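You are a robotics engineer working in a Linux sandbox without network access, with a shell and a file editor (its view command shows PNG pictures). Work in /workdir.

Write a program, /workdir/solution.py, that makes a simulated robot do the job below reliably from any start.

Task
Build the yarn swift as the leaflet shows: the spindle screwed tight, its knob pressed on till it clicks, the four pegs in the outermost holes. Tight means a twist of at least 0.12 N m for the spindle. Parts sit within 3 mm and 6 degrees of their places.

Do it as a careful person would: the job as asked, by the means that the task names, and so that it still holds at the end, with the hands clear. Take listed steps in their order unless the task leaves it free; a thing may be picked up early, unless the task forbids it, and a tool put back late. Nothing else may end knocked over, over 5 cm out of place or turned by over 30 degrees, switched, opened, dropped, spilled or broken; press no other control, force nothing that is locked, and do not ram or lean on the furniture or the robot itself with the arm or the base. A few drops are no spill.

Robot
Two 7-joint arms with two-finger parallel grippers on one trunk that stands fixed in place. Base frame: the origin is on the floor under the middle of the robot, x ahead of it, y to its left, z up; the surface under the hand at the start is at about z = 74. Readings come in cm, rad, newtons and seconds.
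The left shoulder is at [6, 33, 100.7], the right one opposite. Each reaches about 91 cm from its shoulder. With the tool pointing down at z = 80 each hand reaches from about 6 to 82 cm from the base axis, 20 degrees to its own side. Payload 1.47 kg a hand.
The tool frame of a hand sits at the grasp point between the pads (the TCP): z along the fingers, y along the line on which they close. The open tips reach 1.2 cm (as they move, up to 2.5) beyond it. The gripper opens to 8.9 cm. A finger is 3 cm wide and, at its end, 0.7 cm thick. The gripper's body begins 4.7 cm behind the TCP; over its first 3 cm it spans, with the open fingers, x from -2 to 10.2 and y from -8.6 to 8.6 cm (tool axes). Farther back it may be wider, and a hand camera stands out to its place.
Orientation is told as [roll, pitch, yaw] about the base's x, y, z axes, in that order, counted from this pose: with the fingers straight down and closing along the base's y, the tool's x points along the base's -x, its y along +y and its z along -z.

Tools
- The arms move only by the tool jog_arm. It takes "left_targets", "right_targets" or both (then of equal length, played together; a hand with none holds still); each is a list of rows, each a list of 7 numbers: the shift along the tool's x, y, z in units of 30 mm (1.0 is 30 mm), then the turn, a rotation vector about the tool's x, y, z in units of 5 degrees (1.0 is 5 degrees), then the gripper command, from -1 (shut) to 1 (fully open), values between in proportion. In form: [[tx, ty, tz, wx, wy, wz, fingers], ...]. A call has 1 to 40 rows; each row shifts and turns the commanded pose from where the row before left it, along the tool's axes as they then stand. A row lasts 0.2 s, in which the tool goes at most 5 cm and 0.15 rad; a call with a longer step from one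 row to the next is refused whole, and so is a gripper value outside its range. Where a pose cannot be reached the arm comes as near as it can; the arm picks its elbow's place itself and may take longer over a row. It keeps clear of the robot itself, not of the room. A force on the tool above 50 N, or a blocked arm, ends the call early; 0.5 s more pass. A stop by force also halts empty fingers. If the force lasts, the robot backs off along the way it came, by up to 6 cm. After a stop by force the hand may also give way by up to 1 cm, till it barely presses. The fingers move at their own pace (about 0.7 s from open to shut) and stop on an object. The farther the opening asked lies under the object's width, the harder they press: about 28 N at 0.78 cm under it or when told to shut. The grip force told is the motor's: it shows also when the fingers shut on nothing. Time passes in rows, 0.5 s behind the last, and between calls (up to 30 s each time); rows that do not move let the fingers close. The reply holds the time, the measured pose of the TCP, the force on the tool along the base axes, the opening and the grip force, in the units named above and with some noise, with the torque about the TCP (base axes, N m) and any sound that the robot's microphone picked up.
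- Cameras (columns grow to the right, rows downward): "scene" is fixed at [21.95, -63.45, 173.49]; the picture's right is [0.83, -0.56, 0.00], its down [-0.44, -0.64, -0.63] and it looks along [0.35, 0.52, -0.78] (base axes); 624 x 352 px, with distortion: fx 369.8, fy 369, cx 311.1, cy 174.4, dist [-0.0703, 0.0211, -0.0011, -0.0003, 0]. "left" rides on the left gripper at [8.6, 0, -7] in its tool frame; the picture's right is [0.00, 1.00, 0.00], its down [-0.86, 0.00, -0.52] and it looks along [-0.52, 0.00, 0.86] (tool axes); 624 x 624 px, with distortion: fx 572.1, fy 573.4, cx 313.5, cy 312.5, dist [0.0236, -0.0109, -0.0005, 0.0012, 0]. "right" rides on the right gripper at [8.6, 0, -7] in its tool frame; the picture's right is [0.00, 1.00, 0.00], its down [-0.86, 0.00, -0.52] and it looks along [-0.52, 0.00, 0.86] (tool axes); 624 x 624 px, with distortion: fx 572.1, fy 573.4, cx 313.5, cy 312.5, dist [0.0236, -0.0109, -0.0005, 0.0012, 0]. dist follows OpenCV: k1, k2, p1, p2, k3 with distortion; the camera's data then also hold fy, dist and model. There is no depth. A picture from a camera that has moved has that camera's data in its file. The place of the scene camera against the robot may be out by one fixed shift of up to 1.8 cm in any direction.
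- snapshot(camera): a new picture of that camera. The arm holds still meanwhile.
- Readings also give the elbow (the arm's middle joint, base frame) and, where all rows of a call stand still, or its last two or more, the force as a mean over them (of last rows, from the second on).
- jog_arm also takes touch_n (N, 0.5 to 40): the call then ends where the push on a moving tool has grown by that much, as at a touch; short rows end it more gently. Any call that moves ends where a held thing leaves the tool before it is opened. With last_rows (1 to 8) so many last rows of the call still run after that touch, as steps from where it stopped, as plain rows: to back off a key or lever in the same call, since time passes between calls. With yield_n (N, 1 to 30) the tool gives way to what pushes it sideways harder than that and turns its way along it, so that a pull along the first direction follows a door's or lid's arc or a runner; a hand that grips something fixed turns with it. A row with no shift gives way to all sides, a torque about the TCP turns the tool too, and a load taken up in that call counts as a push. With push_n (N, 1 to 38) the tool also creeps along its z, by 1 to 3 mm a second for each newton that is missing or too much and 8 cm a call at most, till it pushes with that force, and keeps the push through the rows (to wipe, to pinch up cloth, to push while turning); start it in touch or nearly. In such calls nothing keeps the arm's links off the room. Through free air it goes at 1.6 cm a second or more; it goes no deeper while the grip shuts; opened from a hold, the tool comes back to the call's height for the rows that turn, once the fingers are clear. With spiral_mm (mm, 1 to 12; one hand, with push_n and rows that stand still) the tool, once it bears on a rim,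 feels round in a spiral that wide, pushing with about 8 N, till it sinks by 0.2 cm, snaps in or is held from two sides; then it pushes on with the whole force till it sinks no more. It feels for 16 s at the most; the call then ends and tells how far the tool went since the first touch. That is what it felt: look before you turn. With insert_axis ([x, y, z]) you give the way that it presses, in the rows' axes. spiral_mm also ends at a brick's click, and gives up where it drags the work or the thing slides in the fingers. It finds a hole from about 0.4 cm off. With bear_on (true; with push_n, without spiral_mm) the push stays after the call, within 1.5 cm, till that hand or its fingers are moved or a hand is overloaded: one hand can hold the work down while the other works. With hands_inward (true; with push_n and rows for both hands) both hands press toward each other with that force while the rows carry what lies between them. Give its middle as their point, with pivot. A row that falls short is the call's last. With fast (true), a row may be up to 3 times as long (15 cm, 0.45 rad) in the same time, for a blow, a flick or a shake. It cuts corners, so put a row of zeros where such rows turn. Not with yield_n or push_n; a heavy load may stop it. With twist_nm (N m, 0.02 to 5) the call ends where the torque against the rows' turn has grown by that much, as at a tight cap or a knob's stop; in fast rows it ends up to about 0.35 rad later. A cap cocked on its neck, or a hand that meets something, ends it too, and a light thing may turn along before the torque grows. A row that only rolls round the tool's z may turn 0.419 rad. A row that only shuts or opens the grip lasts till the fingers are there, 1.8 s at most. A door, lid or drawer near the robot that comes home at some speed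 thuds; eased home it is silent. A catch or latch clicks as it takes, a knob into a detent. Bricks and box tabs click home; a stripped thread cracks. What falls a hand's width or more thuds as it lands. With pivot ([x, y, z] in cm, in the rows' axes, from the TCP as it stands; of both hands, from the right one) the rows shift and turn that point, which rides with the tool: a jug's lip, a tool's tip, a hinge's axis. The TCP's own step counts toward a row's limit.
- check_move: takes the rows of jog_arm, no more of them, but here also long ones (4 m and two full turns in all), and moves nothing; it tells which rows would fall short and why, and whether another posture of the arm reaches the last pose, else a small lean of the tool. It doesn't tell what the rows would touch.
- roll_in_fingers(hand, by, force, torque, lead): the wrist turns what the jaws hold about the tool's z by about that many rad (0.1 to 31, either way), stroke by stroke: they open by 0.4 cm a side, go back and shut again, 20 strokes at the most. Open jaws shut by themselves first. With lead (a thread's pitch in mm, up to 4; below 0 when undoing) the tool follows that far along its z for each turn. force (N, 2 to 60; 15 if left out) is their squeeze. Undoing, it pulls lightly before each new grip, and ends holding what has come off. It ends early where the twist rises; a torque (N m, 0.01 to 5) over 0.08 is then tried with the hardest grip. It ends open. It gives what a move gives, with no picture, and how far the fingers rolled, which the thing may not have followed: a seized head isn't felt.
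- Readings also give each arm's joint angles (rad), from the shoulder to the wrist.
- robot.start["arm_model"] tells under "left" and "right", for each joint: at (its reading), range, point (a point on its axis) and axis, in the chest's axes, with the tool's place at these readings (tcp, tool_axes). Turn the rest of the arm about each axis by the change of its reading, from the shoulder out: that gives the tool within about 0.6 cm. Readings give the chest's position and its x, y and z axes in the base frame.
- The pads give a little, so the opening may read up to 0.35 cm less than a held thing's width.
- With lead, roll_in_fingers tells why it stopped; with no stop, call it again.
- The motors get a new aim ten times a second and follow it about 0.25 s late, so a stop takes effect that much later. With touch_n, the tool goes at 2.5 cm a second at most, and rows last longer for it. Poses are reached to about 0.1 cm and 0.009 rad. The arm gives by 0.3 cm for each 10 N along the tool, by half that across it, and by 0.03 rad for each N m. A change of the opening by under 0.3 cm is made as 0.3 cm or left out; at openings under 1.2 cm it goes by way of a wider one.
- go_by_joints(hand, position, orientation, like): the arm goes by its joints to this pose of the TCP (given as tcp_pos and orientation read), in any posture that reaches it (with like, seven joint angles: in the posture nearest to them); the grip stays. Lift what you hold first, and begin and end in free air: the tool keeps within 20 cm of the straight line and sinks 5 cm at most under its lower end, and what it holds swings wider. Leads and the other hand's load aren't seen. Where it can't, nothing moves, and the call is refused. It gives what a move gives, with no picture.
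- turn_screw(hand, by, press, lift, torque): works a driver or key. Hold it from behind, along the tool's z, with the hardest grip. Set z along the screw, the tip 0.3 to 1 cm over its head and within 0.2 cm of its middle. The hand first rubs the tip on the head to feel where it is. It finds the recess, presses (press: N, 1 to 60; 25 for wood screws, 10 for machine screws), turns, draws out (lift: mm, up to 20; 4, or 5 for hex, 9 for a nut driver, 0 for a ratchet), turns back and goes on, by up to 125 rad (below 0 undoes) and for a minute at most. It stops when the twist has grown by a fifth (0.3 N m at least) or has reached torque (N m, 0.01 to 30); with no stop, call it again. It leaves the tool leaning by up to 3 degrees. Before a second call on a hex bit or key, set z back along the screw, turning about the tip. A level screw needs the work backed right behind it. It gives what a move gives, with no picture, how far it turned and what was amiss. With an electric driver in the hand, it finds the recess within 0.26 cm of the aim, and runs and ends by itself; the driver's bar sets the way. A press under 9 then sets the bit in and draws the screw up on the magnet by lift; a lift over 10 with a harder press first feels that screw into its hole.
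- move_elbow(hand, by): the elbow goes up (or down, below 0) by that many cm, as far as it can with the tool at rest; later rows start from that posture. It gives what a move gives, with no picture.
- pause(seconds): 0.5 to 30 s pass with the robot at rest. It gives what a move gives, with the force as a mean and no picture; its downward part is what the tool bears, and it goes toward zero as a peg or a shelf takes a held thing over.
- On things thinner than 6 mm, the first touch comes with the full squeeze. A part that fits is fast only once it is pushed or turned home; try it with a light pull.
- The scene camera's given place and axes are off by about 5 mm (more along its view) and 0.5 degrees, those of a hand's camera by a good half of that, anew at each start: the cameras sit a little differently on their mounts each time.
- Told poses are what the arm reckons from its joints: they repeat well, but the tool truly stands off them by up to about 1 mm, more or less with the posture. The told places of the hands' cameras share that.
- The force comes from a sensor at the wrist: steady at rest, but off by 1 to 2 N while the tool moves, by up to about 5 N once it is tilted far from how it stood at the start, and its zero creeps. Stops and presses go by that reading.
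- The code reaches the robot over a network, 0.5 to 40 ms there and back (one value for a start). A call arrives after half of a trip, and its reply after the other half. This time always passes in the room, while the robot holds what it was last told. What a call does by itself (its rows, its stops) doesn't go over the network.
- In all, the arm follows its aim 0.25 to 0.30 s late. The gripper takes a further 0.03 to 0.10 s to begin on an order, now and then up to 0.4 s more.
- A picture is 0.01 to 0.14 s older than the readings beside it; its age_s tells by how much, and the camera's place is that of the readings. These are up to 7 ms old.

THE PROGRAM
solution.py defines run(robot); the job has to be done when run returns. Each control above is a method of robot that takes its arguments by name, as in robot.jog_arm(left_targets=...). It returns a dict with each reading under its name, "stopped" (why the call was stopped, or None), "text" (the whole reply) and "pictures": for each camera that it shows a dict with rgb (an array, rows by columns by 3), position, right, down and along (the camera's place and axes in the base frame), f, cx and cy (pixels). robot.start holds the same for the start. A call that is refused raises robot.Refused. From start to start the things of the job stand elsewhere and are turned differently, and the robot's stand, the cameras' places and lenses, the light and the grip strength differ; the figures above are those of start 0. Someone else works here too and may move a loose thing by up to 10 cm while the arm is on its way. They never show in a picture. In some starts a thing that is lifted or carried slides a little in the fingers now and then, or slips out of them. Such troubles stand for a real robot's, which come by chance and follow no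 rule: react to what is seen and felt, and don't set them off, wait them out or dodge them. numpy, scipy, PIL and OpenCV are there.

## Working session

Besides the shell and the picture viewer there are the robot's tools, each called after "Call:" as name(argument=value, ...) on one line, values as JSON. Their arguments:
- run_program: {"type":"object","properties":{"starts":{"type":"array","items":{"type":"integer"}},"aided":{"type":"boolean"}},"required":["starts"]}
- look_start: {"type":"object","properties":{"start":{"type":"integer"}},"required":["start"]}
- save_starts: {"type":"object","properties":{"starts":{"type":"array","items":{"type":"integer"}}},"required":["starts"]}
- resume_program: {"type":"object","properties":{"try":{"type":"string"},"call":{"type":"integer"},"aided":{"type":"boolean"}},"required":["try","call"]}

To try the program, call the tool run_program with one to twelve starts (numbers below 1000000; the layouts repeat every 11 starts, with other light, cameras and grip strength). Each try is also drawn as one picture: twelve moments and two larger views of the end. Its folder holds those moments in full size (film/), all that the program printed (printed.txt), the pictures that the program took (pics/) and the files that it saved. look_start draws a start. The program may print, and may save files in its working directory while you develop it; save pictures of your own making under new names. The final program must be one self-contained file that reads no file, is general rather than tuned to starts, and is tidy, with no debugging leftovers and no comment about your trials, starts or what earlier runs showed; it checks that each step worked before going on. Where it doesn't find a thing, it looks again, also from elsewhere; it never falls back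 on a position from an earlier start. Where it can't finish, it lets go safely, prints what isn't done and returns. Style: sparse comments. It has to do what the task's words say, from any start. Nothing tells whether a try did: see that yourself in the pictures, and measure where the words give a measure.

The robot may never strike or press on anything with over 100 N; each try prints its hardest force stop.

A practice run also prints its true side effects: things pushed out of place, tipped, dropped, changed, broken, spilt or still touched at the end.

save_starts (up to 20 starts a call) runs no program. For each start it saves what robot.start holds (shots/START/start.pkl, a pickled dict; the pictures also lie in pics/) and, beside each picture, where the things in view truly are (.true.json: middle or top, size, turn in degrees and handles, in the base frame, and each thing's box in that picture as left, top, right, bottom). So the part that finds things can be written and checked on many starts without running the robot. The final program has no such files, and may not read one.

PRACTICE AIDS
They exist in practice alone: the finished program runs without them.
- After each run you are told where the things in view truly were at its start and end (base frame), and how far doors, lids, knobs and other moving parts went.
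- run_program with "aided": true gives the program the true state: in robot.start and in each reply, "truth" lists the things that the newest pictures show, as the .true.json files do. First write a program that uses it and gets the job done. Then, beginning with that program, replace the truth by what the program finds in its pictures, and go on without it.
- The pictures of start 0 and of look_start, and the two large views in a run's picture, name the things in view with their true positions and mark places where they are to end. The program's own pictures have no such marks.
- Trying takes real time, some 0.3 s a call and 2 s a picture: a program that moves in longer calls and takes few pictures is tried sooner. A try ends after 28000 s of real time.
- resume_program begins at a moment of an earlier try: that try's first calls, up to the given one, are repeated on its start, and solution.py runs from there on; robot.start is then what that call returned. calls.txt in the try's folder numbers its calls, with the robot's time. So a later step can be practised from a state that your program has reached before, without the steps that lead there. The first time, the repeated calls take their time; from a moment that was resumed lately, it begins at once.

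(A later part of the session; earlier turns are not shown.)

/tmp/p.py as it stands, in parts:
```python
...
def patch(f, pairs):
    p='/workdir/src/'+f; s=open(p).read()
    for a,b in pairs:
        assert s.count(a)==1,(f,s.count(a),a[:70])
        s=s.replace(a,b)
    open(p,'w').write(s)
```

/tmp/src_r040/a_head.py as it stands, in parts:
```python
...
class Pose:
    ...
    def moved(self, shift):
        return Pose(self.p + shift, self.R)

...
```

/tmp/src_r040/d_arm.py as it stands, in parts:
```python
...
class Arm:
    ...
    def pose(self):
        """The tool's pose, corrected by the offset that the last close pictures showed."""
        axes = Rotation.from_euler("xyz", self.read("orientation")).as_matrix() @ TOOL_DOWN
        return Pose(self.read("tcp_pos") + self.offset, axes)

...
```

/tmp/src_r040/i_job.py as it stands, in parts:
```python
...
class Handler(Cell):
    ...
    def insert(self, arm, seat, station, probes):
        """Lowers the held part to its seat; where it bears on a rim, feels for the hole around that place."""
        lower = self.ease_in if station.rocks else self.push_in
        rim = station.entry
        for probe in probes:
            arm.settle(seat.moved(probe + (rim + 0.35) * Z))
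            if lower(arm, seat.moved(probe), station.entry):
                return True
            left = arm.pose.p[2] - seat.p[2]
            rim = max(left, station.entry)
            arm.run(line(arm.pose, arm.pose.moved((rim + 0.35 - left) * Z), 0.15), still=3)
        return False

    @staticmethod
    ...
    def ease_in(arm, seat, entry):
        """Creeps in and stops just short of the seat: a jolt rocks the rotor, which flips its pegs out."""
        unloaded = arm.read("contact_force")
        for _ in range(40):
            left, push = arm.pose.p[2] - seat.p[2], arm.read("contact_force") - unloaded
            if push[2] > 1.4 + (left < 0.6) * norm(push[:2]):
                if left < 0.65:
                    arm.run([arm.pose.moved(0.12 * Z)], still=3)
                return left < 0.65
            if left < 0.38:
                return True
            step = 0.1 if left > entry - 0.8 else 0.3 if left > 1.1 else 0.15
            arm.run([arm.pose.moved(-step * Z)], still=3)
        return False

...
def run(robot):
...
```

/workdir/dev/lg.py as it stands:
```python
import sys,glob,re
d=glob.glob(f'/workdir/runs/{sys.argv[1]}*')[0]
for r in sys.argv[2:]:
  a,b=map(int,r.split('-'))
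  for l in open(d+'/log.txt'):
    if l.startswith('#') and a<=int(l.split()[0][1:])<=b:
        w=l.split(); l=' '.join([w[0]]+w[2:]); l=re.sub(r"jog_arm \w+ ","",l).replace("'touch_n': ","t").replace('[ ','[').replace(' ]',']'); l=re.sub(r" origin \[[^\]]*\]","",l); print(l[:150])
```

Call:
run_program(starts=[80,81,82,83,84,85,86,87,88,89,90])

```text
start 80: the program ran to its end; ended at 1166 s after 605 calls; force stops 0; side effects: none; picture: runs/040_start80/film.png
truly, at the start (base frame, cm): cross foot middle [62.5, 35.0, 76.1], turned -90.0 degrees; glide washer middle [66.9, -13.9, 75.7], turned 107.0 degrees; blue swift arm middle [52.5, 29.5, 75.8], turned -90.0 degrees; white swift arm middle [43.3, -14.3, 75.6], turned 34.0 degrees; hub disc middle [81.1, -20.9, 75.3], turned 108.0 degrees; skein peg middle [80.3, -8.7, 79.7], turned -96.0 degrees; skein peg middle [70.3, -23.8, 79.7], turned 68.0 degrees; skein peg middle [68.0, -30.0, 76.0], turned -89.0 degrees; skein peg middle [79.3, -29.1, 79.7], turned -177.0 degrees; crank pin middle [67.4, 47.6, 78.0], turned 19.0 degrees; crank grip middle [75.2, 38.0, 76.7], turned 2.0 degrees; spindle middle [76.7, 4.3, 76.1], turned 47.0 degrees; spindle knob middle [68.6, -36.7, 75.2], turned 128.0 degrees; swift foot middle [65.0, 7.0, 76.1], turned -90.0 degrees; swift work board middle [65.0, 7.0, 75.4], turned -90.0 degrees
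truly, at the end (base frame, cm): cross foot middle [65.0, 7.1, 76.1], turned -180.0 degrees; blue swift arm middle [65.0, 7.1, 80.2], turned -45.0 degrees; white swift arm middle [65.0, 7.1, 80.2], turned -134.0 degrees; hub disc middle [65.1, 7.1, 81.5], turned 158.0 degrees; skein peg middle [75.9, 18.2, 84.3], turned -77.0 degrees; skein peg middle [54.3, -4.0, 84.3], turned 98.0 degrees; skein peg middle [54.0, 18.0, 84.3], turned 54.0 degrees; skein peg middle [76.0, -3.8, 84.3], turned -154.0 degrees; crank pin middle [60.9, 2.8, 82.6], turned -18.0 degrees; crank grip middle [61.0, 2.8, 83.7], turned -102.0 degrees; spindle knob middle [65.0, 7.1, 83.2], turned 52.0 degrees
The yarn swift is built.
calls 605 real 2165 cpu 135

start 81: the program ran to its end; ended at 1242 s after 679 calls; force stops 0; side effects: none; picture: runs/040_start81/film.png
truly, at the start (base frame, cm): cross foot middle [62.5, 30.0, 76.1], turned -90.0 degrees; glide washer middle [69.9, -18.3, 75.3], turned -22.0 degrees; blue swift arm middle [52.5, 24.5, 75.8], turned -90.0 degrees; white swift arm middle [43.2, -21.9, 75.4], turned 71.0 degrees; hub disc middle [81.2, -31.9, 75.3], turned 7.0 degrees; skein peg middle [70.6, -9.6, 79.7], turned -134.0 degrees; skein peg middle [64.5, -24.1, 80.3], turned 148.0 degrees; skein peg middle [82.6, -25.9, 78.8], turned -44.0 degrees; skein peg middle [75.6, -39.5, 78.8], turned 20.0 degrees; crank pin middle [68.0, 28.5, 78.0], turned 124.0 degrees; crank grip middle [78.8, 27.5, 76.7], turned -41.0 degrees; spindle middle [77.5, -0.1, 76.2], turned 144.0 degrees; spindle knob middle [68.7, -28.5, 76.1], turned -86.0 degrees; swift foot middle [65.0, 2.0, 76.1], turned -90.0 degrees; swift work board middle [65.0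, 2.0, 75.4], turned -90.0 degrees
truly, at the end (base frame, cm): cross foot middle [65.2, 2.0, 76.1], turned 3.0 degrees; blue swift arm middle [65.2, 1.9, 80.2], turned -43.0 degrees; white swift arm middle [65.2, 1.9, 80.2], turned -135.0 degrees; hub disc middle [65.2, 1.9, 81.5], turned 27.0 degrees; skein peg middle [76.1, 13.0, 84.3], turned 94.0 degrees; skein peg middle [54.3, -9.2, 84.3], turned 172.0 degrees; skein peg middle [53.9, 12.5, 84.3], turned -5.0 degrees; skein peg middle [76.5, -8.7, 84.3], turned 42.0 degrees; crank pin middle [61.0, -2.3, 82.6], turned 98.0 degrees; crank grip middle [61.0, -2.4, 83.7], turned -67.0 degrees; spindle knob middle [65.2, 1.9, 83.2], turned -136.0 degrees
The yarn swift is built.
calls 679 real 2577 cpu 131

start 82: the program ran to its end; ended at 1174 s after 608 calls; force stops 0; side effects: none; picture: runs/040_start82/film.png
truly, at the start (base frame, cm): cross foot middle [62.5, 40.0, 76.1], turned -90.0 degrees; glide washer middle [71.0, 7.9, 75.3], turned -9.0 degrees; blue swift arm middle [52.5, 34.5, 75.8], turned -90.0 degrees; white swift arm middle [49.2, -12.8, 75.8], turned -114.0 degrees; skein peg middle [78.0, 19.6, 79.7], turned 52.0 degrees; skein peg middle [60.6, -28.7, 79.7], turned 124.0 degrees; skein peg middle [79.9, -19.4, 79.7], turned 180.0 degrees; skein peg middle [77.5, -34.2, 75.1], turned 11.0 degrees; crank pin middle [81.0, 52.0, 78.0], turned -172.0 degrees; crank grip middle [68.6, 49.8, 76.7], turned -146.0 degrees; spindle middle [71.7, 20.1, 76.1], turned -21.0 degrees; swift foot middle [65.0, 12.0, 76.1], turned -90.0 degrees; swift work board middle [65.0, 12.0, 75.4], turned -90.0 degrees
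truly, at the end (base frame, cm): cross foot middle [64.9, 12.2, 76.1], turned -178.0 degrees; blue swift arm middle [64.9, 12.3, 80.2], turned 137.0 degrees; white swift arm middle [64.9, 12.3, 80.2], turned -133.0 degrees; hub disc middle [64.9, 12.3, 81.5], turned -78.0 degrees; skein peg middle [75.6, 23.6, 84.3], turned 62.0 degrees; skein peg middle [54.3, 1.0, 84.3], turned 155.0 degrees; skein peg middle [53.5, 22.8, 84.3], turned -146.0 degrees; crank pin middle [60.8, 8.0, 82.6], turned 147.0 degrees; crank grip middle [60.8, 8.0, 83.7], turned -174.0 degrees; spindle knob middle [64.9, 12.2, 83.2], turned -31.0 degrees
Trying again: the peg left the fingers.
The yarn swift is built.
calls 608 real 2282 cpu 148

start 83: the program ran to its end; ended at 1050 s after 568 calls; force stops 0; side effects: none; picture: runs/040_start83/film.png
truly, at the start (base frame, cm): cross foot middle [62.5, 25.0, 76.1], turned -90.0 degrees; glide washer middle [72.6, 4.0, 75.3], turned 91.0 degrees; blue swift arm middle [52.5, 19.5, 75.8], turned -90.0 degrees; white swift arm middle [57.2, -42.4, 75.8], turned -95.0 degrees; hub disc middle [70.6, -28.0, 75.3], turned -9.0 degrees; skein peg middle [74.3, -3.1, 79.7], turned 101.0 degrees; skein peg middle [64.8, -23.3, 76.2], turned -13.0 degrees; skein peg middle [81.6, -27.3, 79.7], turned 1.0 degrees; skein peg middle [82.6, -43.4, 78.8], turned -15.0 degrees; crank pin middle [73.0, 40.3, 77.1], turned -8.0 degrees; crank grip middle [66.7, 27.7, 76.7], turned -175.0 degrees; spindle middle [72.6, -9.6, 76.1], turned -64.0 degrees; spindle knob middle [66.9, -42.2, 76.1], turned 17.0 degrees; swift foot middle [65.0, -3.0, 76.1], turned -90.0 degrees; swift work board middle [65.0, -3.0, 75.4], turned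 -90.0 degrees
truly, at the end (base frame, cm): cross foot middle [65.0, -3.2, 76.1], turned 177.0 degrees; blue swift arm middle [65.0, -3.2, 80.2], turned -49.0 degrees; white swift arm middle [65.0, -3.2, 80.2], turned -138.0 degrees; hub disc middle [65.0, -3.1, 81.5], turned 40.0 degrees; skein peg middle [75.2, -14.9, 84.3], turned 87.0 degrees; skein peg middle [54.9, 8.5, 84.3], turned -115.0 degrees; skein peg middle [76.6, 7.1, 84.3], turned 8.0 degrees; skein peg middle [53.4, -13.5, 84.3], turned -34.0 degrees; crank pin middle [60.5, -7.1, 82.6], turned -53.0 degrees; crank grip middle [60.5, -7.1, 83.7], turned 139.0 degrees; spindle knob middle [65.1, -3.1, 83.2], turned 63.0 degrees
The yarn swift is built.
calls 568 real 2194 cpu 126

start 84: the program ran to its end; ended at 1244 s after 668 calls; force stops 1, the hardest at 50 N; side effects: none; picture: runs/040_start84/film.png
truly, at the start (base frame, cm): cross foot middle [66.6, 53.2, 76.0], turned -137.0 degrees; glide washer middle [61.6, -4.1, 75.8], turned 147.0 degrees; blue swift arm middle [52.5, 34.5, 75.8], turned -90.0 degrees; white swift arm middle [52.5, -10.5, 75.8], turned -90.0 degrees; hub disc middle [81.9, -25.3, 75.3], turned 146.0 degrees; skein peg middle [73.6, -2.2, 79.7], turned -179.0 degrees; skein peg middle [60.9, -19.1, 79.7], turned 11.0 degrees; skein peg middle [81.4, -18.1, 79.7], turned 100.0 degrees; skein peg middle [71.4, -16.3, 79.7], turned -10.0 degrees; crank pin middle [67.4, 36.0, 78.0], turned 155.0 degrees; crank grip middle [72.1, 37.3, 76.7], turned -74.0 degrees; spindle middle [69.8, 29.5, 76.2], turned -97.0 degrees; swift foot middle [65.0, 12.0, 76.1], turned -90.0 degrees; swift work board middle [65.0, 12.0, 75.4], turned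 -90.0 degrees
truly, at the end (base frame, cm): cross foot middle [65.1, 12.1, 76.1], turned 180.0 degrees; blue swift arm middle [65.1, 12.2, 80.2], turned 134.0 degrees; white swift arm middle [65.1, 12.1, 80.2], turned -137.0 degrees; hub disc middle [65.1, 12.1, 81.5], turned 164.0 degrees; skein peg middle [76.5, 22.8, 84.3], turned -142.0 degrees; skein peg middle [53.8, 1.5, 84.3], turned -5.0 degrees; skein peg middle [54.3, 23.2, 84.3], turned 141.0 degrees; crank pin middle [60.8, 8.1, 82.6], turned 143.0 degrees; crank grip middle [60.8, 8.2, 83.7], turned -92.0 degrees; spindle knob middle [65.1, 12.1, 83.2], turned 12.0 degrees
Trying again: the fingers did not close on the washer as planned.
The yarn swift is built.
calls 668 real 2598 cpu 158

start 85: the program ran to its end; ended at 1050 s after 549 calls; force stops 0; side effects: none; picture: runs/040_start85/film.png
truly, at the start (base frame, cm): cross foot middle [62.5, 40.0, 76.1], turned -90.0 degrees; glide washer middle [72.3, 6.4, 75.3], turned -111.0 degrees; blue swift arm middle [52.5, 34.5, 75.8], turned -90.0 degrees; white swift arm middle [48.4, -12.2, 75.8], turned 94.0 degrees; hub disc middle [80.7, -25.0, 75.3], turned 133.0 degrees; skein peg middle [69.1, -1.7, 77.0], turned -10.0 degrees; skein peg middle [70.6, -14.9, 79.7], turned -85.0 degrees; skein peg middle [83.0, -18.3, 78.8], turned -52.0 degrees; skein peg middle [71.2, -23.0, 79.7], turned 120.0 degrees; crank pin middle [69.7, 52.3, 78.0], turned 108.0 degrees; crank grip middle [70.4, 44.0, 76.7], turned -47.0 degrees; spindle middle [71.7, 29.1, 76.1], turned -133.0 degrees; spindle knob middle [79.2, -12.1, 76.1], turned 137.0 degrees; swift foot middle [65.0, 12.0, 76.1], turned -90.0 degrees; swift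 work board middle [65.0, 12.0, 75.4], turned -90.0 degrees
truly, at the end (base frame, cm): cross foot middle [65.0, 11.9, 76.1], turned -180.0 degrees; blue swift arm middle [65.0, 11.9, 80.2], turned 136.0 degrees; white swift arm middle [65.0, 11.9, 80.2], turned -133.0 degrees; hub disc middle [65.0, 11.9, 81.5], turned 164.0 degrees; skein peg middle [54.5, 0.4, 84.3], turned 6.0 degrees; skein peg middle [75.5, 23.3, 84.3], turned -61.0 degrees; skein peg middle [53.9, 22.6, 84.3], turned 164.0 degrees; crank pin middle [60.9, 7.4, 82.6], turned 64.0 degrees; crank grip middle [60.8, 7.4, 83.7], turned -88.0 degrees; spindle knob middle [65.0, 11.9, 83.2], turned 177.0 degrees
The yarn swift is built.
calls 549 real 2162 cpu 118

start 86: the program ran to its end; ended at 1006 s after 522 calls; force stops 0; side effects: none; picture: runs/040_start86/film.png
truly, at the start (base frame, cm): cross foot middle [62.5, 25.0, 76.1], turned -90.0 degrees; glide washer middle [69.0, -20.5, 75.3], turned 114.0 degrees; blue swift arm middle [52.5, 19.5, 75.8], turned -90.0 degrees; white swift arm middle [48.4, -28.5, 75.8], turned -56.0 degrees; hub disc middle [82.3, -30.6, 75.2], turned -140.0 degrees; skein peg middle [75.2, 3.9, 79.7], turned 154.0 degrees; skein peg middle [62.0, -34.1, 79.7], turned -82.0 degrees; skein peg middle [79.2, -37.9, 79.7], turned -93.0 degrees; skein peg middle [70.7, -40.6, 79.7], turned -159.0 degrees; crank pin middle [77.3, 35.4, 78.0], turned 174.0 degrees; crank grip middle [68.7, 27.0, 76.7], turned 67.0 degrees; spindle middle [69.5, 12.3, 76.1], turned 106.0 degrees; spindle knob middle [71.3, -27.1, 76.1], turned 19.0 degrees
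truly, at the end (base frame, cm): cross foot middle [65.1, -3.1, 76.1], turned 0.0 degrees; glide washer middle [65.1, -3.0, 78.9], turned 138.0 degrees; blue swift arm middle [65.2, -3.1, 80.2], turned -45.0 degrees; white swift arm middle [65.2, -3.1, 80.2], turned -135.0 degrees; hub disc middle [65.1, -3.1, 81.5], turned -83.0 degrees; skein peg middle [76.2, 7.8, 84.3], turned 144.0 degrees; skein peg middle [54.1, -14.0, 84.3], turned -53.0 degrees; skein peg middle [76.2, -14.0, 84.3], turned -76.0 degrees; skein peg middle [54.1, 7.8, 84.3], turned -123.0 degrees; crank pin middle [60.9, -7.3, 82.6], turned 123.0 degrees; crank grip middle [60.9, -7.2, 83.7], turned 32.0 degrees; spindle knob middle [65.1, -3.0, 83.2], turned 49.0 degrees
The yarn swift is built.
calls 522 real 1942 cpu 114

start 87: the program ran to its end; ended at 1094 s after 590 calls; force stops 0; side effects: none; picture: runs/040_start87/film.png
truly, at the start (base frame, cm): cross foot middle [62.5, 35.0, 76.1], turned -90.0 degrees; glide washer middle [78.4, -2.6, 75.3], turned 71.0 degrees; blue swift arm middle [52.5, 29.5, 75.8], turned -90.0 degrees; white swift arm middle [52.5, -15.5, 75.8], turned -90.0 degrees; hub disc middle [65.4, -24.2, 75.3], turned 10.0 degrees; skein peg middle [69.8, -1.7, 79.7], turned -79.0 degrees; skein peg middle [71.7, -33.0, 79.7], turned -27.0 degrees; skein peg middle [70.3, -25.6, 79.7], turned -78.0 degrees; skein peg middle [64.1, -15.8, 79.7], turned -99.0 degrees; crank pin middle [72.1, 36.8, 78.0], turned -159.0 degrees; crank grip middle [70.0, 44.6, 76.7], turned 57.0 degrees; spindle middle [77.4, 22.3, 76.2], turned 140.0 degrees; spindle knob middle [68.2, -18.3, 76.1], turned 86.0 degrees; swift foot middle [65.0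, 7.0, 76.1], turned -90.0 degrees; swift work board middle [65.0, 7.0, 75.4], turned -90.0 degrees
truly, at the end (base frame, cm): cross foot middle [65.0, 7.0, 76.1], turned -180.0 degrees; blue swift arm middle [65.0, 7.1, 80.2], turned -46.0 degrees; white swift arm middle [65.0, 7.1, 80.2], turned -137.0 degrees; hub disc middle [65.0, 7.0, 81.5], turned 89.0 degrees; skein peg middle [54.2, 18.1, 84.3], turned -62.0 degrees; skein peg middle [53.7, -3.6, 84.3], turned -6.0 degrees; skein peg middle [75.8, -4.1, 84.3], turned -49.0 degrees; skein peg middle [76.3, 17.7, 84.3], turned -61.0 degrees; crank pin middle [60.6, 2.9, 82.6], turned 165.0 degrees; crank grip middle [60.6, 2.9, 83.7], turned 15.0 degrees; spindle knob middle [65.0, 7.0, 83.2], turned 162.0 degrees
The yarn swift is built.
calls 590 real 2147 cpu 129

start 88: the program ran to its end; ended at 1088 s after 583 calls; force stops 0; side effects: none; picture: runs/040_start88/film.png
truly, at the start (base frame, cm): cross foot middle [64.6, 30.6, 76.1], turned 80.0 degrees; glide washer middle [62.8, -19.2, 75.8], turned -37.0 degrees; blue swift arm middle [52.5, 19.5, 75.8], turned -90.0 degrees; white swift arm middle [52.0, -23.1, 75.8], turned 72.0 degrees; hub disc middle [68.7, -31.4, 75.3], turned 74.0 degrees; skein peg middle [78.9, -3.6, 79.7], turned -43.0 degrees; skein peg middle [70.0, -25.3, 79.7], turned 75.0 degrees; skein peg middle [79.0, -29.3, 79.7], turned 5.0 degrees; skein peg middle [68.4, -40.6, 79.7], turned -117.0 degrees; crank pin middle [74.4, 36.6, 78.0], turned 73.0 degrees; crank grip middle [78.8, 40.9, 75.8], turned 77.0 degrees; spindle middle [71.0, 9.8, 76.2], turned -13.0 degrees; spindle knob middle [62.5, -48.7, 75.2], turned 168.0 degrees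; swift foot middle [65.0, -3.0, 76.1], turned -90.0 degrees; swift work board middle [65.0, -3.0, 75.4], turned -90.0 degrees
truly, at the end (base frame, cm): cross foot middle [64.9, -3.1, 76.1], turned -1.0 degrees; glide washer middle [65.0, -3.1, 78.9], turned -78.0 degrees; blue swift arm middle [64.9, -3.1, 80.2], turned -44.0 degrees; white swift arm middle [64.9, -3.1, 80.2], turned -133.0 degrees; hub disc middle [65.0, -3.1, 81.5], turned 75.0 degrees; skein peg middle [75.5, 8.3, 84.3], turned -32.0 degrees; skein peg middle [76.0, -13.9, 84.3], turned 88.0 degrees; skein peg middle [53.9, 7.8, 84.3], turned 50.0 degrees; skein peg middle [54.4, -14.4, 84.3], turned -86.0 degrees; crank pin middle [60.9, -7.5, 82.6], turned 5.0 degrees; crank grip middle [60.9, -7.5, 83.7], turned 30.0 degrees; spindle knob middle [65.0, -3.1, 83.2], turned 91.0 degrees
The yarn swift is built.
calls 583 real 2027 cpu 121

start 89: the program ran to its end; ended at 1082 s after 571 calls; force stops 0; side effects: none; picture: runs/040_start89/film.png
truly, at the start (base frame, cm): cross foot middle [62.5, 25.0, 76.1], turned -90.0 degrees; glide washer middle [75.1, -9.1, 75.3], turned -67.0 degrees; blue swift arm middle [52.5, 19.5, 75.8], turned -90.0 degrees; white swift arm middle [52.5, -25.5, 75.8], turned -90.0 degrees; hub disc middle [69.8, -34.3, 75.3], turned -147.0 degrees; skein peg middle [70.6, -21.2, 79.7], turned 99.0 degrees; skein peg middle [64.0, -25.3, 76.1], turned -1.0 degrees; skein peg middle [68.0, -26.3, 79.7], turned -89.0 degrees; skein peg middle [68.9, -42.8, 79.7], turned -48.0 degrees; crank pin middle [70.7, 33.8, 78.0], turned -105.0 degrees; crank grip middle [67.2, 28.8, 76.7], turned 107.0 degrees; spindle middle [71.4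, 6.6, 76.1], turned -176.0 degrees; spindle knob middle [81.1, -36.8, 76.1], turned -1.0 degrees; swift foot middle [65.0, -3.0, 76.1], turned -90.0 degrees; swift work board middle [65.0, -3.0, 75.4], turned -90.0 degrees
truly, at the end (base frame, cm): cross foot middle [64.8, -2.8, 76.1], turned -176.0 degrees; glide washer middle [64.8, -2.8, 78.9], turned -63.0 degrees; blue swift arm middle [64.8, -2.8, 80.2], turned -40.0 degrees; white swift arm middle [64.8, -2.8, 80.2], turned -130.0 degrees; hub disc middle [64.8, -2.8, 81.5], turned -78.0 degrees; skein peg middle [76.6, -12.8, 84.3], turned -116.0 degrees; skein peg middle [74.9, 9.0, 84.3], turned -77.0 degrees; skein peg middle [54.8, -14.6, 84.3], turned -12.0 degrees; crank pin middle [60.9, -7.3, 82.6], turned -146.0 degrees; crank grip middle [60.9, -7.3, 83.7], turned 67.0 degrees; spindle knob middle [64.8, -2.8, 83.2], turned 30.0 degrees
The yarn swift is built.
calls 571 real 2240 cpu 124

start 90: the program ran to its end; ended at 1154 s after 605 calls; force stops 0; side effects: none; picture: runs/040_start90/film.png
truly, at the start (base frame, cm): cross foot middle [62.3, 31.7, 76.1], turned 101.0 degrees; glide washer middle [74.4, -11.0, 75.3], turned -132.0 degrees; blue swift arm middle [52.5, 19.5, 75.8], turned -90.0 degrees; white swift arm middle [56.5, -43.9, 75.7], turned 85.0 degrees; hub disc middle [65.4, -41.7, 75.3], turned -39.0 degrees; skein peg middle [65.4, 11.6, 79.7], turned -93.0 degrees; skein peg middle [80.7, -44.8, 78.8], turned -120.0 degrees; skein peg middle [64.4, -36.2, 79.7], turned -141.0 degrees; skein peg middle [87.5, -33.4, 75.1], turned 115.0 degrees; crank pin middle [70.4, 29.2, 78.0], turned -114.0 degrees; crank grip middle [81.2, 25.6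, 76.7], turned 38.0 degrees; spindle middle [73.8, 11.8, 76.1], turned -106.0 degrees; spindle knob middle [68.4, -26.3, 76.1], turned -174.0 degrees; swift foot middle [65.0, -3.0, 76.1], turned -90.0 degrees; swift work board middle [65.0, -3.0, 75.4], turned -90.0 degrees
truly, at the end (base frame, cm): cross foot middle [65.0, -3.3, 76.1], turned 178.0 degrees; glide washer middle [65.0, -3.3, 78.9], turned -120.0 degrees; blue swift arm middle [65.0, -3.3, 80.2], turned -47.0 degrees; white swift arm middle [65.0, -3.3, 80.2], turned -138.0 degrees; hub disc middle [65.0, -3.3, 81.5], turned 44.0 degrees; skein peg middle [76.5, 7.1, 84.3], turned -92.0 degrees; skein peg middle [75.5, -14.8, 84.3], turned -97.0 degrees; skein peg middle [53.5, -13.7, 84.3], turned 45.0 degrees; skein peg middle [54.5, 8.1, 84.3], turned 107.0 degrees; crank pin middle [60.5, -7.4, 82.6], turned -147.0 degrees; crank grip middle [60.5, -7.4, 83.7], turned 4.0 degrees; spindle knob middle [65.0, -3.3, 83.2], turned -150.0 degrees
Trying again: the fingers did not close on the washer as planned.
The yarn swift is built.
calls 605 real 2284 cpu 133
```

```bash
cd /workdir && python3 dev/sum.py 040 | grep -v "^#[0-9]* trued True" | cut -c1-260 | head -90
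```

```text
== 040_start80
 cross_foot#39 spindle#39 spindle#82tttttttTT washer#175 blue_arm#197 white_arm#218 hub_disc#237 knob#259v! peg#353v peg#406 peg#443 peg#478 crank_pin#514 crank_grip#550
#265 EXAMINED [ 68.68 -36.77 75.26]
#289 EXAMINED [58.39 14. 82.42]
#311 LOSE knob [42.46 6.87 75.48]
#318 FOUND knob [41.98 6.44 75.15] tilt 0 q0.73
#325 EXAMINED [41.96 6.44 75.15]
#363 1515s   hold peg mid [-0.41  0.    0.43] origin [-0.41  0.    0.43] rot [ 0.  0. -0.] q0.59
#605 2165s END pics 130 cpu 135
== 040_start81
 cross_foot#39 spindle#39 spindle#106tttttttTT washer#196 blue_arm#218s white_arm#242 hub_disc#263 knob#282/4! peg#333v peg#491 peg#528 peg#562 crank_pin#594 crank_grip#628
#58 LOSE spindle [42.58 2.29 75.24]
#58 FOUND spindle [42.94 1.86 75.29] tilt 103 q0.67
#288 EXAMINED [ 68.55 -28.39 76.05]
#410 NOT IN off [ 0.03 -0.1 1.83]
#434 LOSE peg [75.82 13.44 85. ]
#434 FOUND peg [73.23 18.2 76. ] tilt 92 q0.69
#679 2577s END pics 124 cpu 131
== 040_start82
 cross_foot#39 washer#39 spindle#81vtttttttTT washer#189 blue_arm#208 white_arm#234 hub_disc#255 knob#276! peg#309 peg#341 peg#378v peg#453v crank_pin#513 crank_grip#549
#118 575s   hold spindle mid [0.27 0.01 0.24] origin [0.27 0.03 0.24] rot [-0.2  0.   0.2] q0.67
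#282 EXAMINED [ 70.16 -22.64 76.04]
#388 TEXT heard: thud stopped in row 9 (right hand): the held thing left the tool; the commanded pose is now the measure
#388 LOSE peg [ 78.64 -14.87 92.7 ]
#388 TROUBLE in glide : the peg left the fingers
#396 FOUND peg [ 85.23 -20.23 75.17] tilt 93 q0.78
#608 2282s END pics 128 cpu 148
== 040_start83
 cross_foot#39 peg#39 spindle#83/3tttttttTT washer#181 blue_arm#204 white_arm#222 hub_disc#246 knob#268/3! peg#308 peg#343 peg#379 peg#412v/3 crank_pin#479 crank_grip#513
#214 1098s   hold blue arm mid [-0.03  0.    0.44] origin [-0.14  0.    0.43] rot [ 0.1 -7.1  0.2] q0.65
#236 1172s   hold white arm mid [-0.01  0.01  0.5 ] origin [-0.07  0.01  0.5 ] rot [ 0.  -3.6  0.1] q0.72
#274 EXAMINED [ 66.87 -42.15 76.03]
#568 2194s END pics 111 cpu 126
== 040_start84
 cross_foot#67 spindle#91tttttttTT washer#174 blue_arm#208 white_arm#232 hub_disc#254 knob#278! peg#315 peg#347 peg#385 peg#472 crank_pin#508 crank_grip#541 peg#593v
#67 FOUND peg [ 71.2 -16.24 79.71] tilt 0 q0.53
#67 FOUND peg [ 81.19 -18.02 79.7 ] tilt 0 q0.50
#183 TROUBLE in grip : the fingers did not close on the washer as planned
#187 LOSE washer [61.39 -4.01 75.76]
#187 FOUND washer [67.8 -2.13 75.32] tilt 0 q0.62
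#267 1307s   hold hub disc mid [-0.    0.    0.17] origin [-0.    0.01  0.17] rot [-0.1 -0.1 -0.1] q0.79
#284 EXAMINED [ 63.58 -27.49 76.07]
#295 1383s   hold knob mid [-0.07  0.    0.3 ] origin [-0.07  0.    0.3 ] rot [-0.   0.2 -0. ] q0.51
#553 2262s   hold crank grip mid [-0.01 -0.   -0.26] origin [ 0.01  0.   -0.26] rot [-0.1  0.5 -0. ] q0.65
#593 LOSE peg [76.05 23.08 84.37]
#599 FOUND peg [72.1 24.46 75.99] tilt 92 q0.81
#617 LOSE peg [42.41 12.16 75.16]
#624 FOUND peg [42.67 12.02 75.11] tilt 92 q0.73
#668 2598s END pics 138 cpu 158
== 040_start85
 cross_foot#39 spindle#61vtttttttTT washer#170 blue_arm#191 white_arm#212 hub_disc#234 knob#256! peg#295 peg#329 peg#363 peg#398v crank_pin#457 crank_grip#494
#108 LOSE peg [68.83 -1.59 76.96]
#108 FOUND peg [67.24 -3.77 76.01] tilt 92 q0.57
#264 EXAMINED [ 78.98 -12.07 76.05]
#549 2162s END pics 111 cpu 118
== 040_start86
 cross_foot#39 spindle#63tttttttTT washer#154 blue_arm#175 white_arm#196 peg#196 hub_disc#237 knob#257! peg#294 peg#330 peg#366 peg#401 crank_pin#437 crank_grip#470
#53 377s   hold cross foot mid [0.01 0.   0.35] origin [-0.08  0.01  0.34] rot [-0.1 -4.1  0.2] q0.66
#187 992s   hold blue arm mid [0.02 0.   0.31] origin [-0.05  0.    0.31] rot [ 0.  -4.3  0. ] q0.68
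#247 1188s   hold hub disc mid [-0.    0.01  0.41] origin [-0.    0.01  0.41] rot [-0.1 -0.  -0.1] q0.60
#263 EXAMINED [ 71.29 -27.05 76.05]
#522 1942s END pics 106 cpu 114
== 040_start87
 cross_foot#39 spindle#58vtttttttTT washer#172 blue_arm#192 peg#192 white_arm#233 hub_disc#255 knob#276v! peg#340 peg#373 peg#407 peg#443 crank_pin#477 crank_grip#537
#62 LOSE spindle [77.47 22.32 76.19]
#62 FOUND spindle [77.84 22.79 76.19] tilt 103 q0.69
#204 1081s   hold peg mid [ 0.    0.16 -0.07] origin [-0.01  0.39 -0.08] rot [-2.9 -0.1  0. ] q0.76
#284 EXAMINED [ 68.08 -18.27 76.05]
#308 EXAMINED [42.38 -0.91 75.15]
#590 2147s END pics 121 cpu 129
== 040_start88
 cross_foot#39 spindle#62v/3tttttttTT washer#173 blue_arm#195 white_arm#217 hub_disc#242 knob#260v! peg#351 peg#385 peg#420 peg#456 crank_pin#492 crank_grip#528
#66 LOSE spindle [70.84 9.86 76.2 ]
#66 FOUND spindle [71.01 10.53 76.21] tilt 103 q0.79
#80 LOSE spindle [42.45 -2.88 75.23]
#80 FOUND spindle [42.75 -2.49 75.29] tilt 103 q0.72
#266 EXAMINED [ 62.3 -48.68 75.21]
#295 EXAMINED [58.36 3.73 82.43]
#321 EXAMINED [41.86 -3.09 75.15]
#583 2027s END pics 122 cpu 121
== 040_start89
 cross_foot#47/3 spindle#84v/3tttttttTT washer#204 blue_arm#226 white_arm#247 hub_disc#267s knob#290! peg#325 peg#360 peg#396 peg#431v crank_pin#482 crank_grip#519
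#47 FOUND peg [ 67.95 -26.19 79.72] tilt 1 q0.71
#106 LOSE spindle [42.41 -2.91 75.33]
#106 FOUND spindle [42.01 -2.94 75.28] tilt 103 q0.68
#296 EXAMINED [ 81.04 -36.72 76.07]
#571 2240s END pics 114 cpu 124
== 040_start90
 cross_foot#39 spindle#60vtttttttTT washer#172 blue_arm#202 white_arm#228 hub_disc#250 knob#271/3! peg#315 peg#350 peg#426 peg#461v crank_pin#517 crank_grip#551
#182 TROUBLE in grip : the fingers did not close on the washer as planned
```

```bash
cd /workdir && cat dev/endpics.py; grep -n -i "force" runs/040_start84/log.txt | grep -v TOUCH | cut -c1-250 | head; python3 dev/endpics.py 4 040_start82 040_start84 040_start85 040_start89
```

```text
import sys,glob,cv2,numpy as np,os
ims=[]
for a in sys.argv[2:]:
  for d in sorted(glob.glob(f'/workdir/runs/{a}*')):
    F=sorted((f for f in glob.glob(d+'/pics/*.png') if 'scene' not in f),key=lambda f:int(os.path.basename(f).split('_')[0]))
    for f in F[-4:][:int(sys.argv[1])] if int(sys.argv[1])>1 else F[-2:-1]:
        im=cv2.resize(cv2.imread(f),(312,312),interpolation=cv2.INTER_AREA); cv2.putText(im,d.split('start')[1],(4,16),0,.6,(0,255,255),2); ims.append(im)
ims+=[ims[0]*0]*(-len(ims)%4); cv2.imwrite('/tmp/a.png',np.vstack([np.hstack(ims[i:i+4]) for i in range(0,len(ims),4)]))
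129:#313 1442s      jog_arm left 10 {'push_n': 16, 'yield_n': 2} row 5 : the force on the tool passed its limit at  p [65.14 12.09 86.76] F [-0.8  0.5  2.2] T [-0.03, 0.07, 0.0] w 0.0 
130:#313 1442s     TEXT  [[1.0, 0.0, 0.0001], [0.0, 1.0, 0.0], [-0.0001, 0.0, 1.0]] heard: snap stops so far: 1, the hardest at 50 N stopped in row 5 (left hand): the force on the tool passed its limit at 50 N (the readings 
```

View /tmp/a.png

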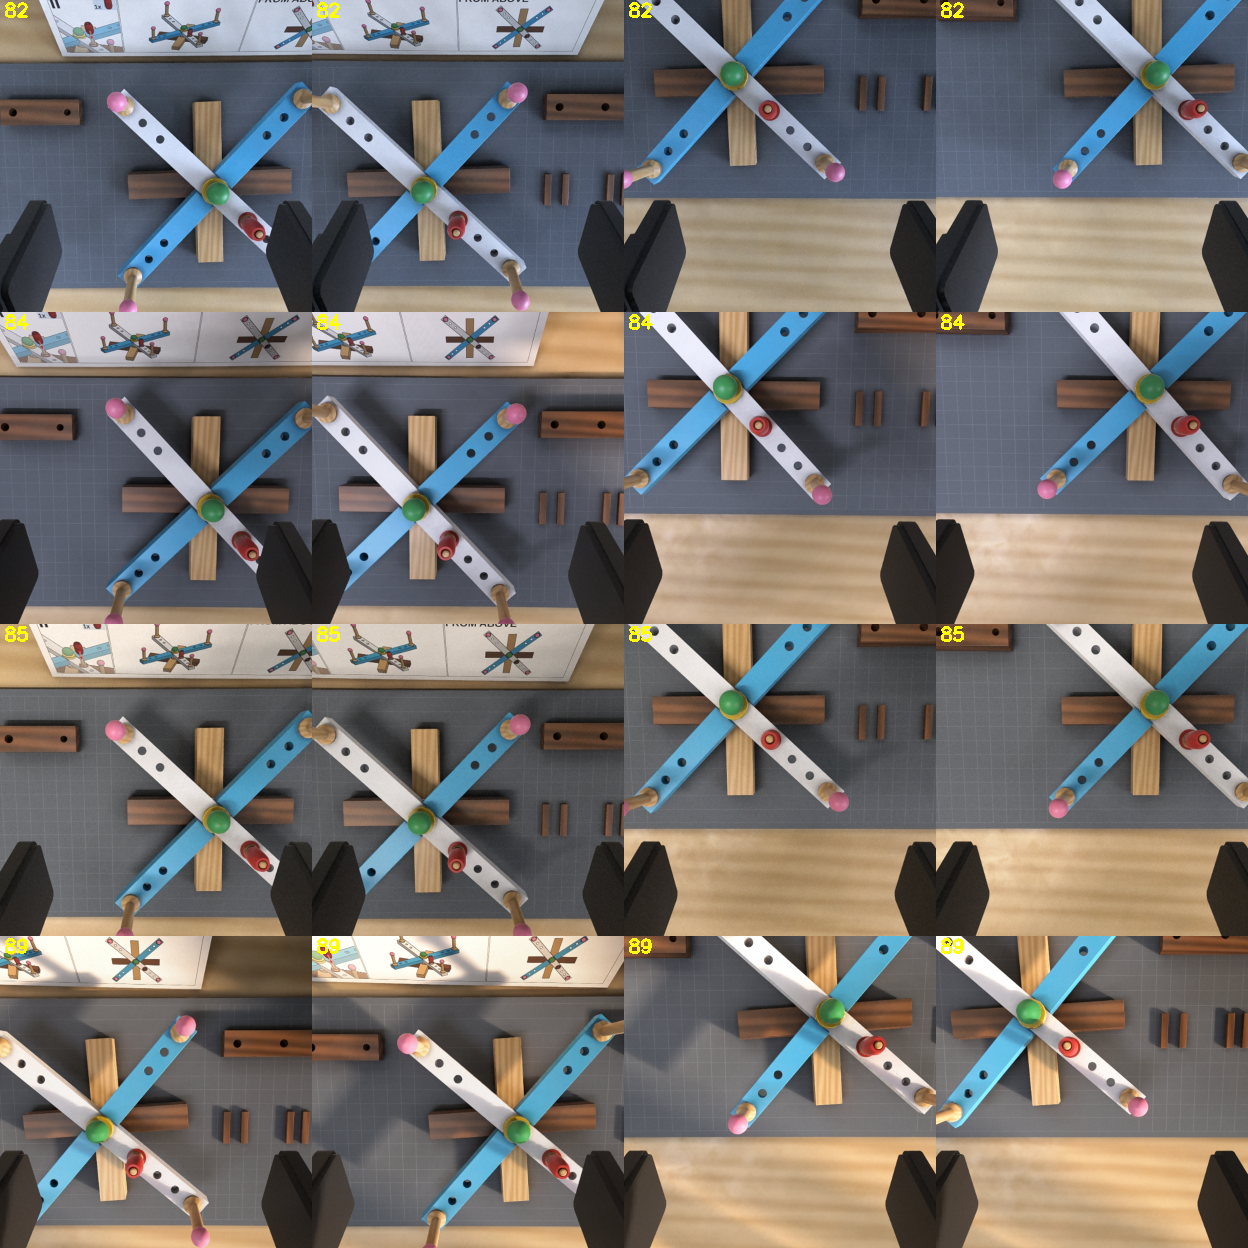

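```bash
cd /workdir && python3 dev/lg.py 040_start84 305-316 | cut -c1-200; grep "^313" runs/040_start84/text.txt | cut -c1-700; python3 dev/sum.py 040_start90 | cut -c1-200; for d in runs/040* runs/035*; do grep -h "'yield_n': 2" $d/log.txt | sed 's/.*jog_arm//; s/T \[.*//' | cut -c1-130; done
```

```text
#307 inspect right 1 offset [-0.08 0.1 0.06] knob q0.77 at [64.83 12.19 83.3]
#310 inspect left 1 offset [-0.16 0.09 -0.02] knob q0.80 at [64.87 12.18 83.25]
#312 7 {t3} row 7 : TOUCH p [64.99 12.12 86.88] F [0.8 0.2 0.1] T [-0.02, 0.08, 0.0] w 0.0
#313 10 {'push_n': 16, 'yield_n': 2} row 5 : the force on the tool passed its limit at p [65.14 12.09 86.76] F [-0.8 0.5 2.2] T [-0.03, 0.07, 0.0] w 0
#313 TEXT [[1.0, 0.0, 0.0001], [0.0, 1.0, 0.0], [-0.0001, 0.0, 1.0]] heard: snap stops so far: 1, the hardest at 50 N stopped in row 5 (left hand): th
#315 BRING peg [73.44 -2.11 79.7] 1
#315 plan peg 0.7 left w2.0 c0.0 lean30u yaw150 -> white arm goal
313 heard: snap stops so far: 1, the hardest at 50 N
== 040_start90
 cross_foot#39 spindle#60vtttttttTT washer#172 blue_arm#202 white_arm#228 hub_disc#250 knob#271/3! peg#315 peg#350 peg#426 peg#461v crank_pin#517 crank_grip#551
#182 TROUBLE in grip : the fingers did not close on the washer as planned
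#186 LOSE washer [ 74.32 -11.01 75.31]
#186 FOUND washer [ 75.28 -12.04 75.3 ] tilt 0 q0.84
#277 EXAMINED [ 68.32 -26.34 76.06]
#387 LOSE peg [ 53.51 -13.76 85.1 ]
#387 FOUND peg [ 49.61 -18.45 75.72] tilt 97 q0.72
#488 LOSE peg [42.43 -3.01 74.83]
#488 FOUND peg [42.19 -3.09 75.1 ] tilt 92 q0.82
#604 trued True foot [64.92 -3.34 74.9 ] -92.1 facing -89.9 rotor -47.6 []
#605 2284s END pics 119 cpu 133
 left 10 {'push_n': 16, 'yield_n': 2}  p [65.06  6.98 86.6 ] F [-2.7  1.  16. ] 
 left 10 {'push_n': 16, 'yield_n': 2}  p [65.39  1.95 86.71] F [-1.6  1.2 15.5] 
 left 10 {'push_n': 16, 'yield_n': 2}  p [65.03 12.24 86.75] F [-2.  -0.1 15.4] 
 left 10 {'push_n': 24, 'yield_n': 2}  p [64.94 12.31 86.66] F [-1.8  0.1 22.2] 
 right 10 {'push_n': 16, 'yield_n': 2}  p [64.99 -3.18 86.62] F [-3.5 -1.6 16.7] 
 left 10 {'push_n': 16, 'yield_n': 2} row 5 : the force on the tool passed its limit at  p [65.14 12.09 86.76] F [-0.8  0.5  2.2] 
 left 10 {'push_n': 16, 'yield_n': 2}  p [65.03 11.8  86.76] F [-2.8  1.4 16.2] 
 left 10 {'push_n': 24, 'yield_n': 2}  p [64.89 11.87 86.68] F [-2.   1.2 24.4] 
 right 10 {'push_n': 16, 'yield_n': 2}  p [65.23 -3.02 86.73] F [-2.1 -1.1 14.4] 
 left 10 {'push_n': 16, 'yield_n': 2}  p [65.04  6.97 86.78] F [-2.4  0.7 15.8] 
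 left 10 {'push_n': 24, 'yield_n': 2}  p [64.92  7.06 86.71] F [-2.4  0.4 22.9] 
 right 10 {'push_n': 16, 'yield_n': 2}  p [64.96 -3.06 86.7 ] F [-2.1 -0.5 16. ] 
 right 10 {'push_n': 16, 'yield_n': 2}  p [64.9  -2.65 86.81] F [-1.6 -1.6 15.9] 
 right 10 {'push_n': 24, 'yield_n': 2}  p [64.8  -2.69 86.74] F [-1.1 -1.  23.8] 
 right 10 {'push_n': 16, 'yield_n': 2}  p [64.99 -3.39 86.7 ] F [-2.4 -2.5 16.3] 
 left 10 {'push_n': 16, 'yield_n': 2}  p [65.09  6.69 86.7 ] F [-2.3  1.3 15.4] 
 left 10 {'push_n': 16, 'yield_n': 2}  p [64.9   1.82 86.64] F [-2.1  0.5 16. ] 
 left 10 {'push_n': 16, 'yield_n': 2}  p [65.06 12.1  86.68] F [-2.6  0.9 16. ] 
 right 10 {'push_n': 16, 'yield_n': 2}  p [65.37 -3.18 86.83] F [-2.2 -2.1 16.3] 
 left 10 {'push_n': 16, 'yield_n': 2}  p [65.21 11.93 87.01] F [-2.1  1.5 16.7] 
 left 10 {'push_n': 24, 'yield_n': 2}  p [65.17 11.93 86.91] F [-2.7  1.5 24.8] 
 left 10 {'push_n': 16, 'yield_n': 2}  p [64.96 11.97 86.64] F [-3.   0.7 16.4] 
 right 10 {'push_n': 16, 'yield_n': 2}  p [65.08 -2.86 86.67] F [-0.5 -0.7 15. ] 
 left 10 {'push_n': 16, 'yield_n': 2}  p [65.01  7.26 86.7 ] F [-2.5  1.1 16.5] 
 right 10 {'push_n': 16, 'yield_n': 2}  p [65.31 -2.76 86.74] F [-3.7 -2.  16.8] 
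 right 10 {'push_n': 16, 'yield_n': 2}  p [64.98 -3.29 86.72] F [-1.3 -1.  15. ] 
 right 10 {'push_n': 16, 'yield_n': 2}  p [64.97 -2.83 86.7 ] F [-4.5 -1.9 16.9] 
```

```bash
cd /workdir && python3 dev/lg.py 040_start81 372-436 | cut -c1-170; echo; python3 dev/lg.py 040_start90 362-389 | cut -c1-170; awk '$1>=364 && $1<=387 {print $1,$10,$11,$12}' runs/040_start90/q.txt | tr '\n' ';'; echo; python3 dev/lg.py 040_start84 545-600 | cut -c1-170;  grep -h "inserted off" runs/040*/log.txt | awk '{print $NF}' | tr -d ']' | sort -n | tail -12 | tr '\n' ' '
```

```text
#410 NOT IN off [0.03 -0.1 1.83]
#412 hold peg mid [0. 0.02 -0.] rot [-0.3 0.3 -0.1] q0.66
#414 hold peg mid [-0.01 -0. -0.01] rot [-0. 0.2 -0.] q0.67
#414 inspect left 2 offset [-0.01 0.12 -0.01] foot
#414 aim shift [0.01 0.03 -0.01]
#414 insert lean30u yaw160 told seat [75.28 13.45 89.29]
#429 inserted off [-0.02 0.01 0.63]
#434 LOSE peg [75.82 13.44 85.]
#434 FOUND peg [73.23 18.2 76.] tilt 92 q0.69
#434 inspect left 1 offset [-0.02 0.08 0.04] peg q0.69 at [73.23 18.2 76.]
#434 plan peg 6.7 left w1.3 c1.5 lean43u yaw167 -> short rack via

#362 hold peg mid [-0.02 0. 0.01] rot [-0. -0.4 0.] q0.83
#364 hold peg mid [-0.01 0. 0.01] rot [-0. 0. -0.] q0.83
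#364 inspect right 2 offset [-0.03 0.09 -0.04] foot
#364 aim shift [0. -0. -0.02]
#364 insert lean0u yaw-160 told seat [53.5 -13.84 89.61]
#382 inserted off [0.04 -0.01 0.74]
#387 LOSE peg [53.51 -13.76 85.1]
#387 FOUND peg [49.61 -18.45 75.72] tilt 97 q0.72
#387 inspect right 1 offset [-0.06 0.03 0.01] peg q0.72 at [49.61 -18.45 75.72]
#387 plan peg 5.4 left w1.3 c1.5 lean67u yaw176 -> white arm goal
365 53.56 -13.86 91.41;366 53.5 -13.79 91.52;367 53.44 -13.83 91.42;368 53.52 -13.93 91.51;369 53.51 -13.92 91.41;370 53.5 -13.91 91.29;371 53.52 -13.9 91.19;372 53.48 -13.91 91.08;373 53.5 -13.91 91.01;374 53.51 -13.9 90.91;375 53.51 -13.91 90.82;376 53.57 -13.84 90.72;377 53.56 -13.85 90.61;378 53.56 -13.84 90.52;379 53.57 -13.85 90.46;380 53.57 -13.84 90.37;381 53.56 -13.86 90.25;382 53.54 -13.85 90.35;384 53.54 -13.86 90.35;385 53.51 -13.9 94.81;386 53.51 -13.9 94.79;
#545 inspect left 2 offset [-0.05 0.02 -0.06] crank grip q0.62 at [72.07 37.37 76.7]
#545 plan crank grip 0.0 left w2.1 c1.5 lean0d yaw-180 -> crank pin goal
#551 taken w 1.99 grip 27.9
#553 hold crank grip mid [-0.01 -0. -0.26] rot [-0.1 0.5 -0.] q0.65
#555 hold crank grip mid [0. 0. -0.] rot [-0.1 0.1 0.] q0.68
#555 inspect left 2 offset [-0.08 -0. -0.01] foot
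#555 aim shift [-0.02 -0.01 -0.01]
#555 insert lean1d yaw160 told seat [59.81 8.35 85.54]
#580 inserted off [0.01 0.14 0.26]
#585 inspect left 1 offset [-0.12 -0.01 0.04] crank grip q0.73 at [60.62 8.18 83.6]
#585 TRUE UP
#593 LOSE peg [76.05 23.08 84.37]
#593 trued True foot [64.99 12.22 74.91] -90.1 facing -90.2 rotor -45.5 ['peg']
#593 BRING peg [76.05 23.08 84.37] 1
#599 FOUND peg [72.1 24.46 75.99] tilt 92 q0.81
#599 plan peg 9.6 left w1.3 c1.5 lean27d yaw-127 -> board via slide [0.75 1.3 0.]
0.35 0.36 0.36 0.36 0.37 0.37 0.37 0.37 0.38 0.38 0.63 0.74 
```

```bash
cd /workdir && cat > /tmp/tidy4.py <<'EOF'
import sys; sys.path.insert(0,'/tmp')
from p import patch
patch('i_job.py',[
("""                if left < 0.65:
                    arm.run([arm.pose.moved(0.12 * Z)], still=3)
                return left < 0.65
""","""                return False
"""),
])
EOF
python3 /tmp/tidy4.py; python3 dev/lg.py 040_start90 172-192 | cut -c1-170; awk '$1>=176 && $1<=186 {print $1,$10,$11,$12}' runs/040_start90/q.txt | tr '\n' ';'; echo;  python3 dev/lg.py 040_start84 174-190 | cut -c1-170; ls runs/040_start90/pics | sed -n '25,45p' | tr '\n' ' '; sed -n '177,186p' runs/040_start90/calls.txt | cut -c1-220
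```

```text
#172 inspect right 2 offset [-0.18 0.12 -0.01] spindle q0.80 at [64.99 -3.25 79.2]
#172 BRING washer [74.31 -11.04 75.31] 1
#172 plan washer 1.1 right w4.1 c0.8 lean11u yaw-160 -> spindle goal
#176 inspect right 2 offset [-0.06 0.03 -0.06] washer q0.75 at [74.32 -11.01 75.31]
#176 plan washer -0.4 right w4.1 c0.8 lean10u yaw-160 -> spindle goal
#182 TROUBLE in grip : the fingers did not close on the washer as planned
#182 plan washer 1.1 right w4.1 c0.8 lean20u yaw-160 -> spindle goal
#186 LOSE washer [74.32 -11.01 75.31]
#186 FOUND washer [75.28 -12.04 75.3] tilt 0 q0.84
#186 inspect right 2 offset [-0.07 0.05 -0.07] washer q0.84 at [75.28 -12.04 75.3]
#186 plan washer 1.1 right w4.1 c0.8 lean20u yaw-160 -> spindle goal
#190 taken w 4.05 grip 25.8
#192 hold washer mid [0.05 0. 0.05] rot [-0. -0. -0.] q0.60
177 74.12 -11.11 82.18;178 74.81 -10.8 77.75;179 74.93 -10.87 77.89;180 74.82 -10.5 78.34;181 74.81 -10.52 78.35;182 74.08 -11.16 82.21;183 68.51 -4.66 88.33;185 73.05 -11.48 82.13;
#174 inspect left 2 offset [-0.33 0.04 0.03] spindle q0.80 at [64.8 12.13 79.19]
#174 BRING washer [61.4 -4.01 75.77] 1
#174 plan washer 0.1 left w4.1 c0.0 lean13u yaw101 -> spindle goal
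#178 inspect left 2 offset [-0.23 0.01 0.04] washer q0.69 at [61.39 -4.01 75.76]
#178 plan washer -1.4 left w4.1 c0.0 lean13u yaw105 -> spindle goal
#183 TROUBLE in grip : the fingers did not close on the washer as planned
#183 plan washer 0.1 left w4.1 c0.0 lean13u yaw95 -> spindle goal
#187 LOSE washer [61.39 -4.01 75.76]
#187 FOUND washer [67.8 -2.13 75.32] tilt 0 q0.62
#187 inspect left 2 offset [-0.25 0.02 -0.01] washer q0.62 at [67.8 -2.13 75.32]
#187 plan washer 1.0 left w4.1 c0.8 lean10u yaw160 -> spindle goal
029_right.json 029_right.png 031_right.json 031_right.png 033_right.json 033_right.png 035_right.json 035_right.png 038_right.json 038_right.png 040_right.json 040_right.png 043_right.json 043_right.png 045_right.json 045_right.png 048_right.json 048_right.png 053_left.json 053_left.png 055_left.json 177 381.7 s jog_arm
178 384.6 s jog_arm
179 385.6 s jog_arm
180 387.8 s jog_arm
181 390.0 s jog_arm
182 391.6 s jog_arm
183 394.3 s jog_arm
184 394.3 s snapshot
185 396.5 s jog_arm
186 396.6 s snapshot
```

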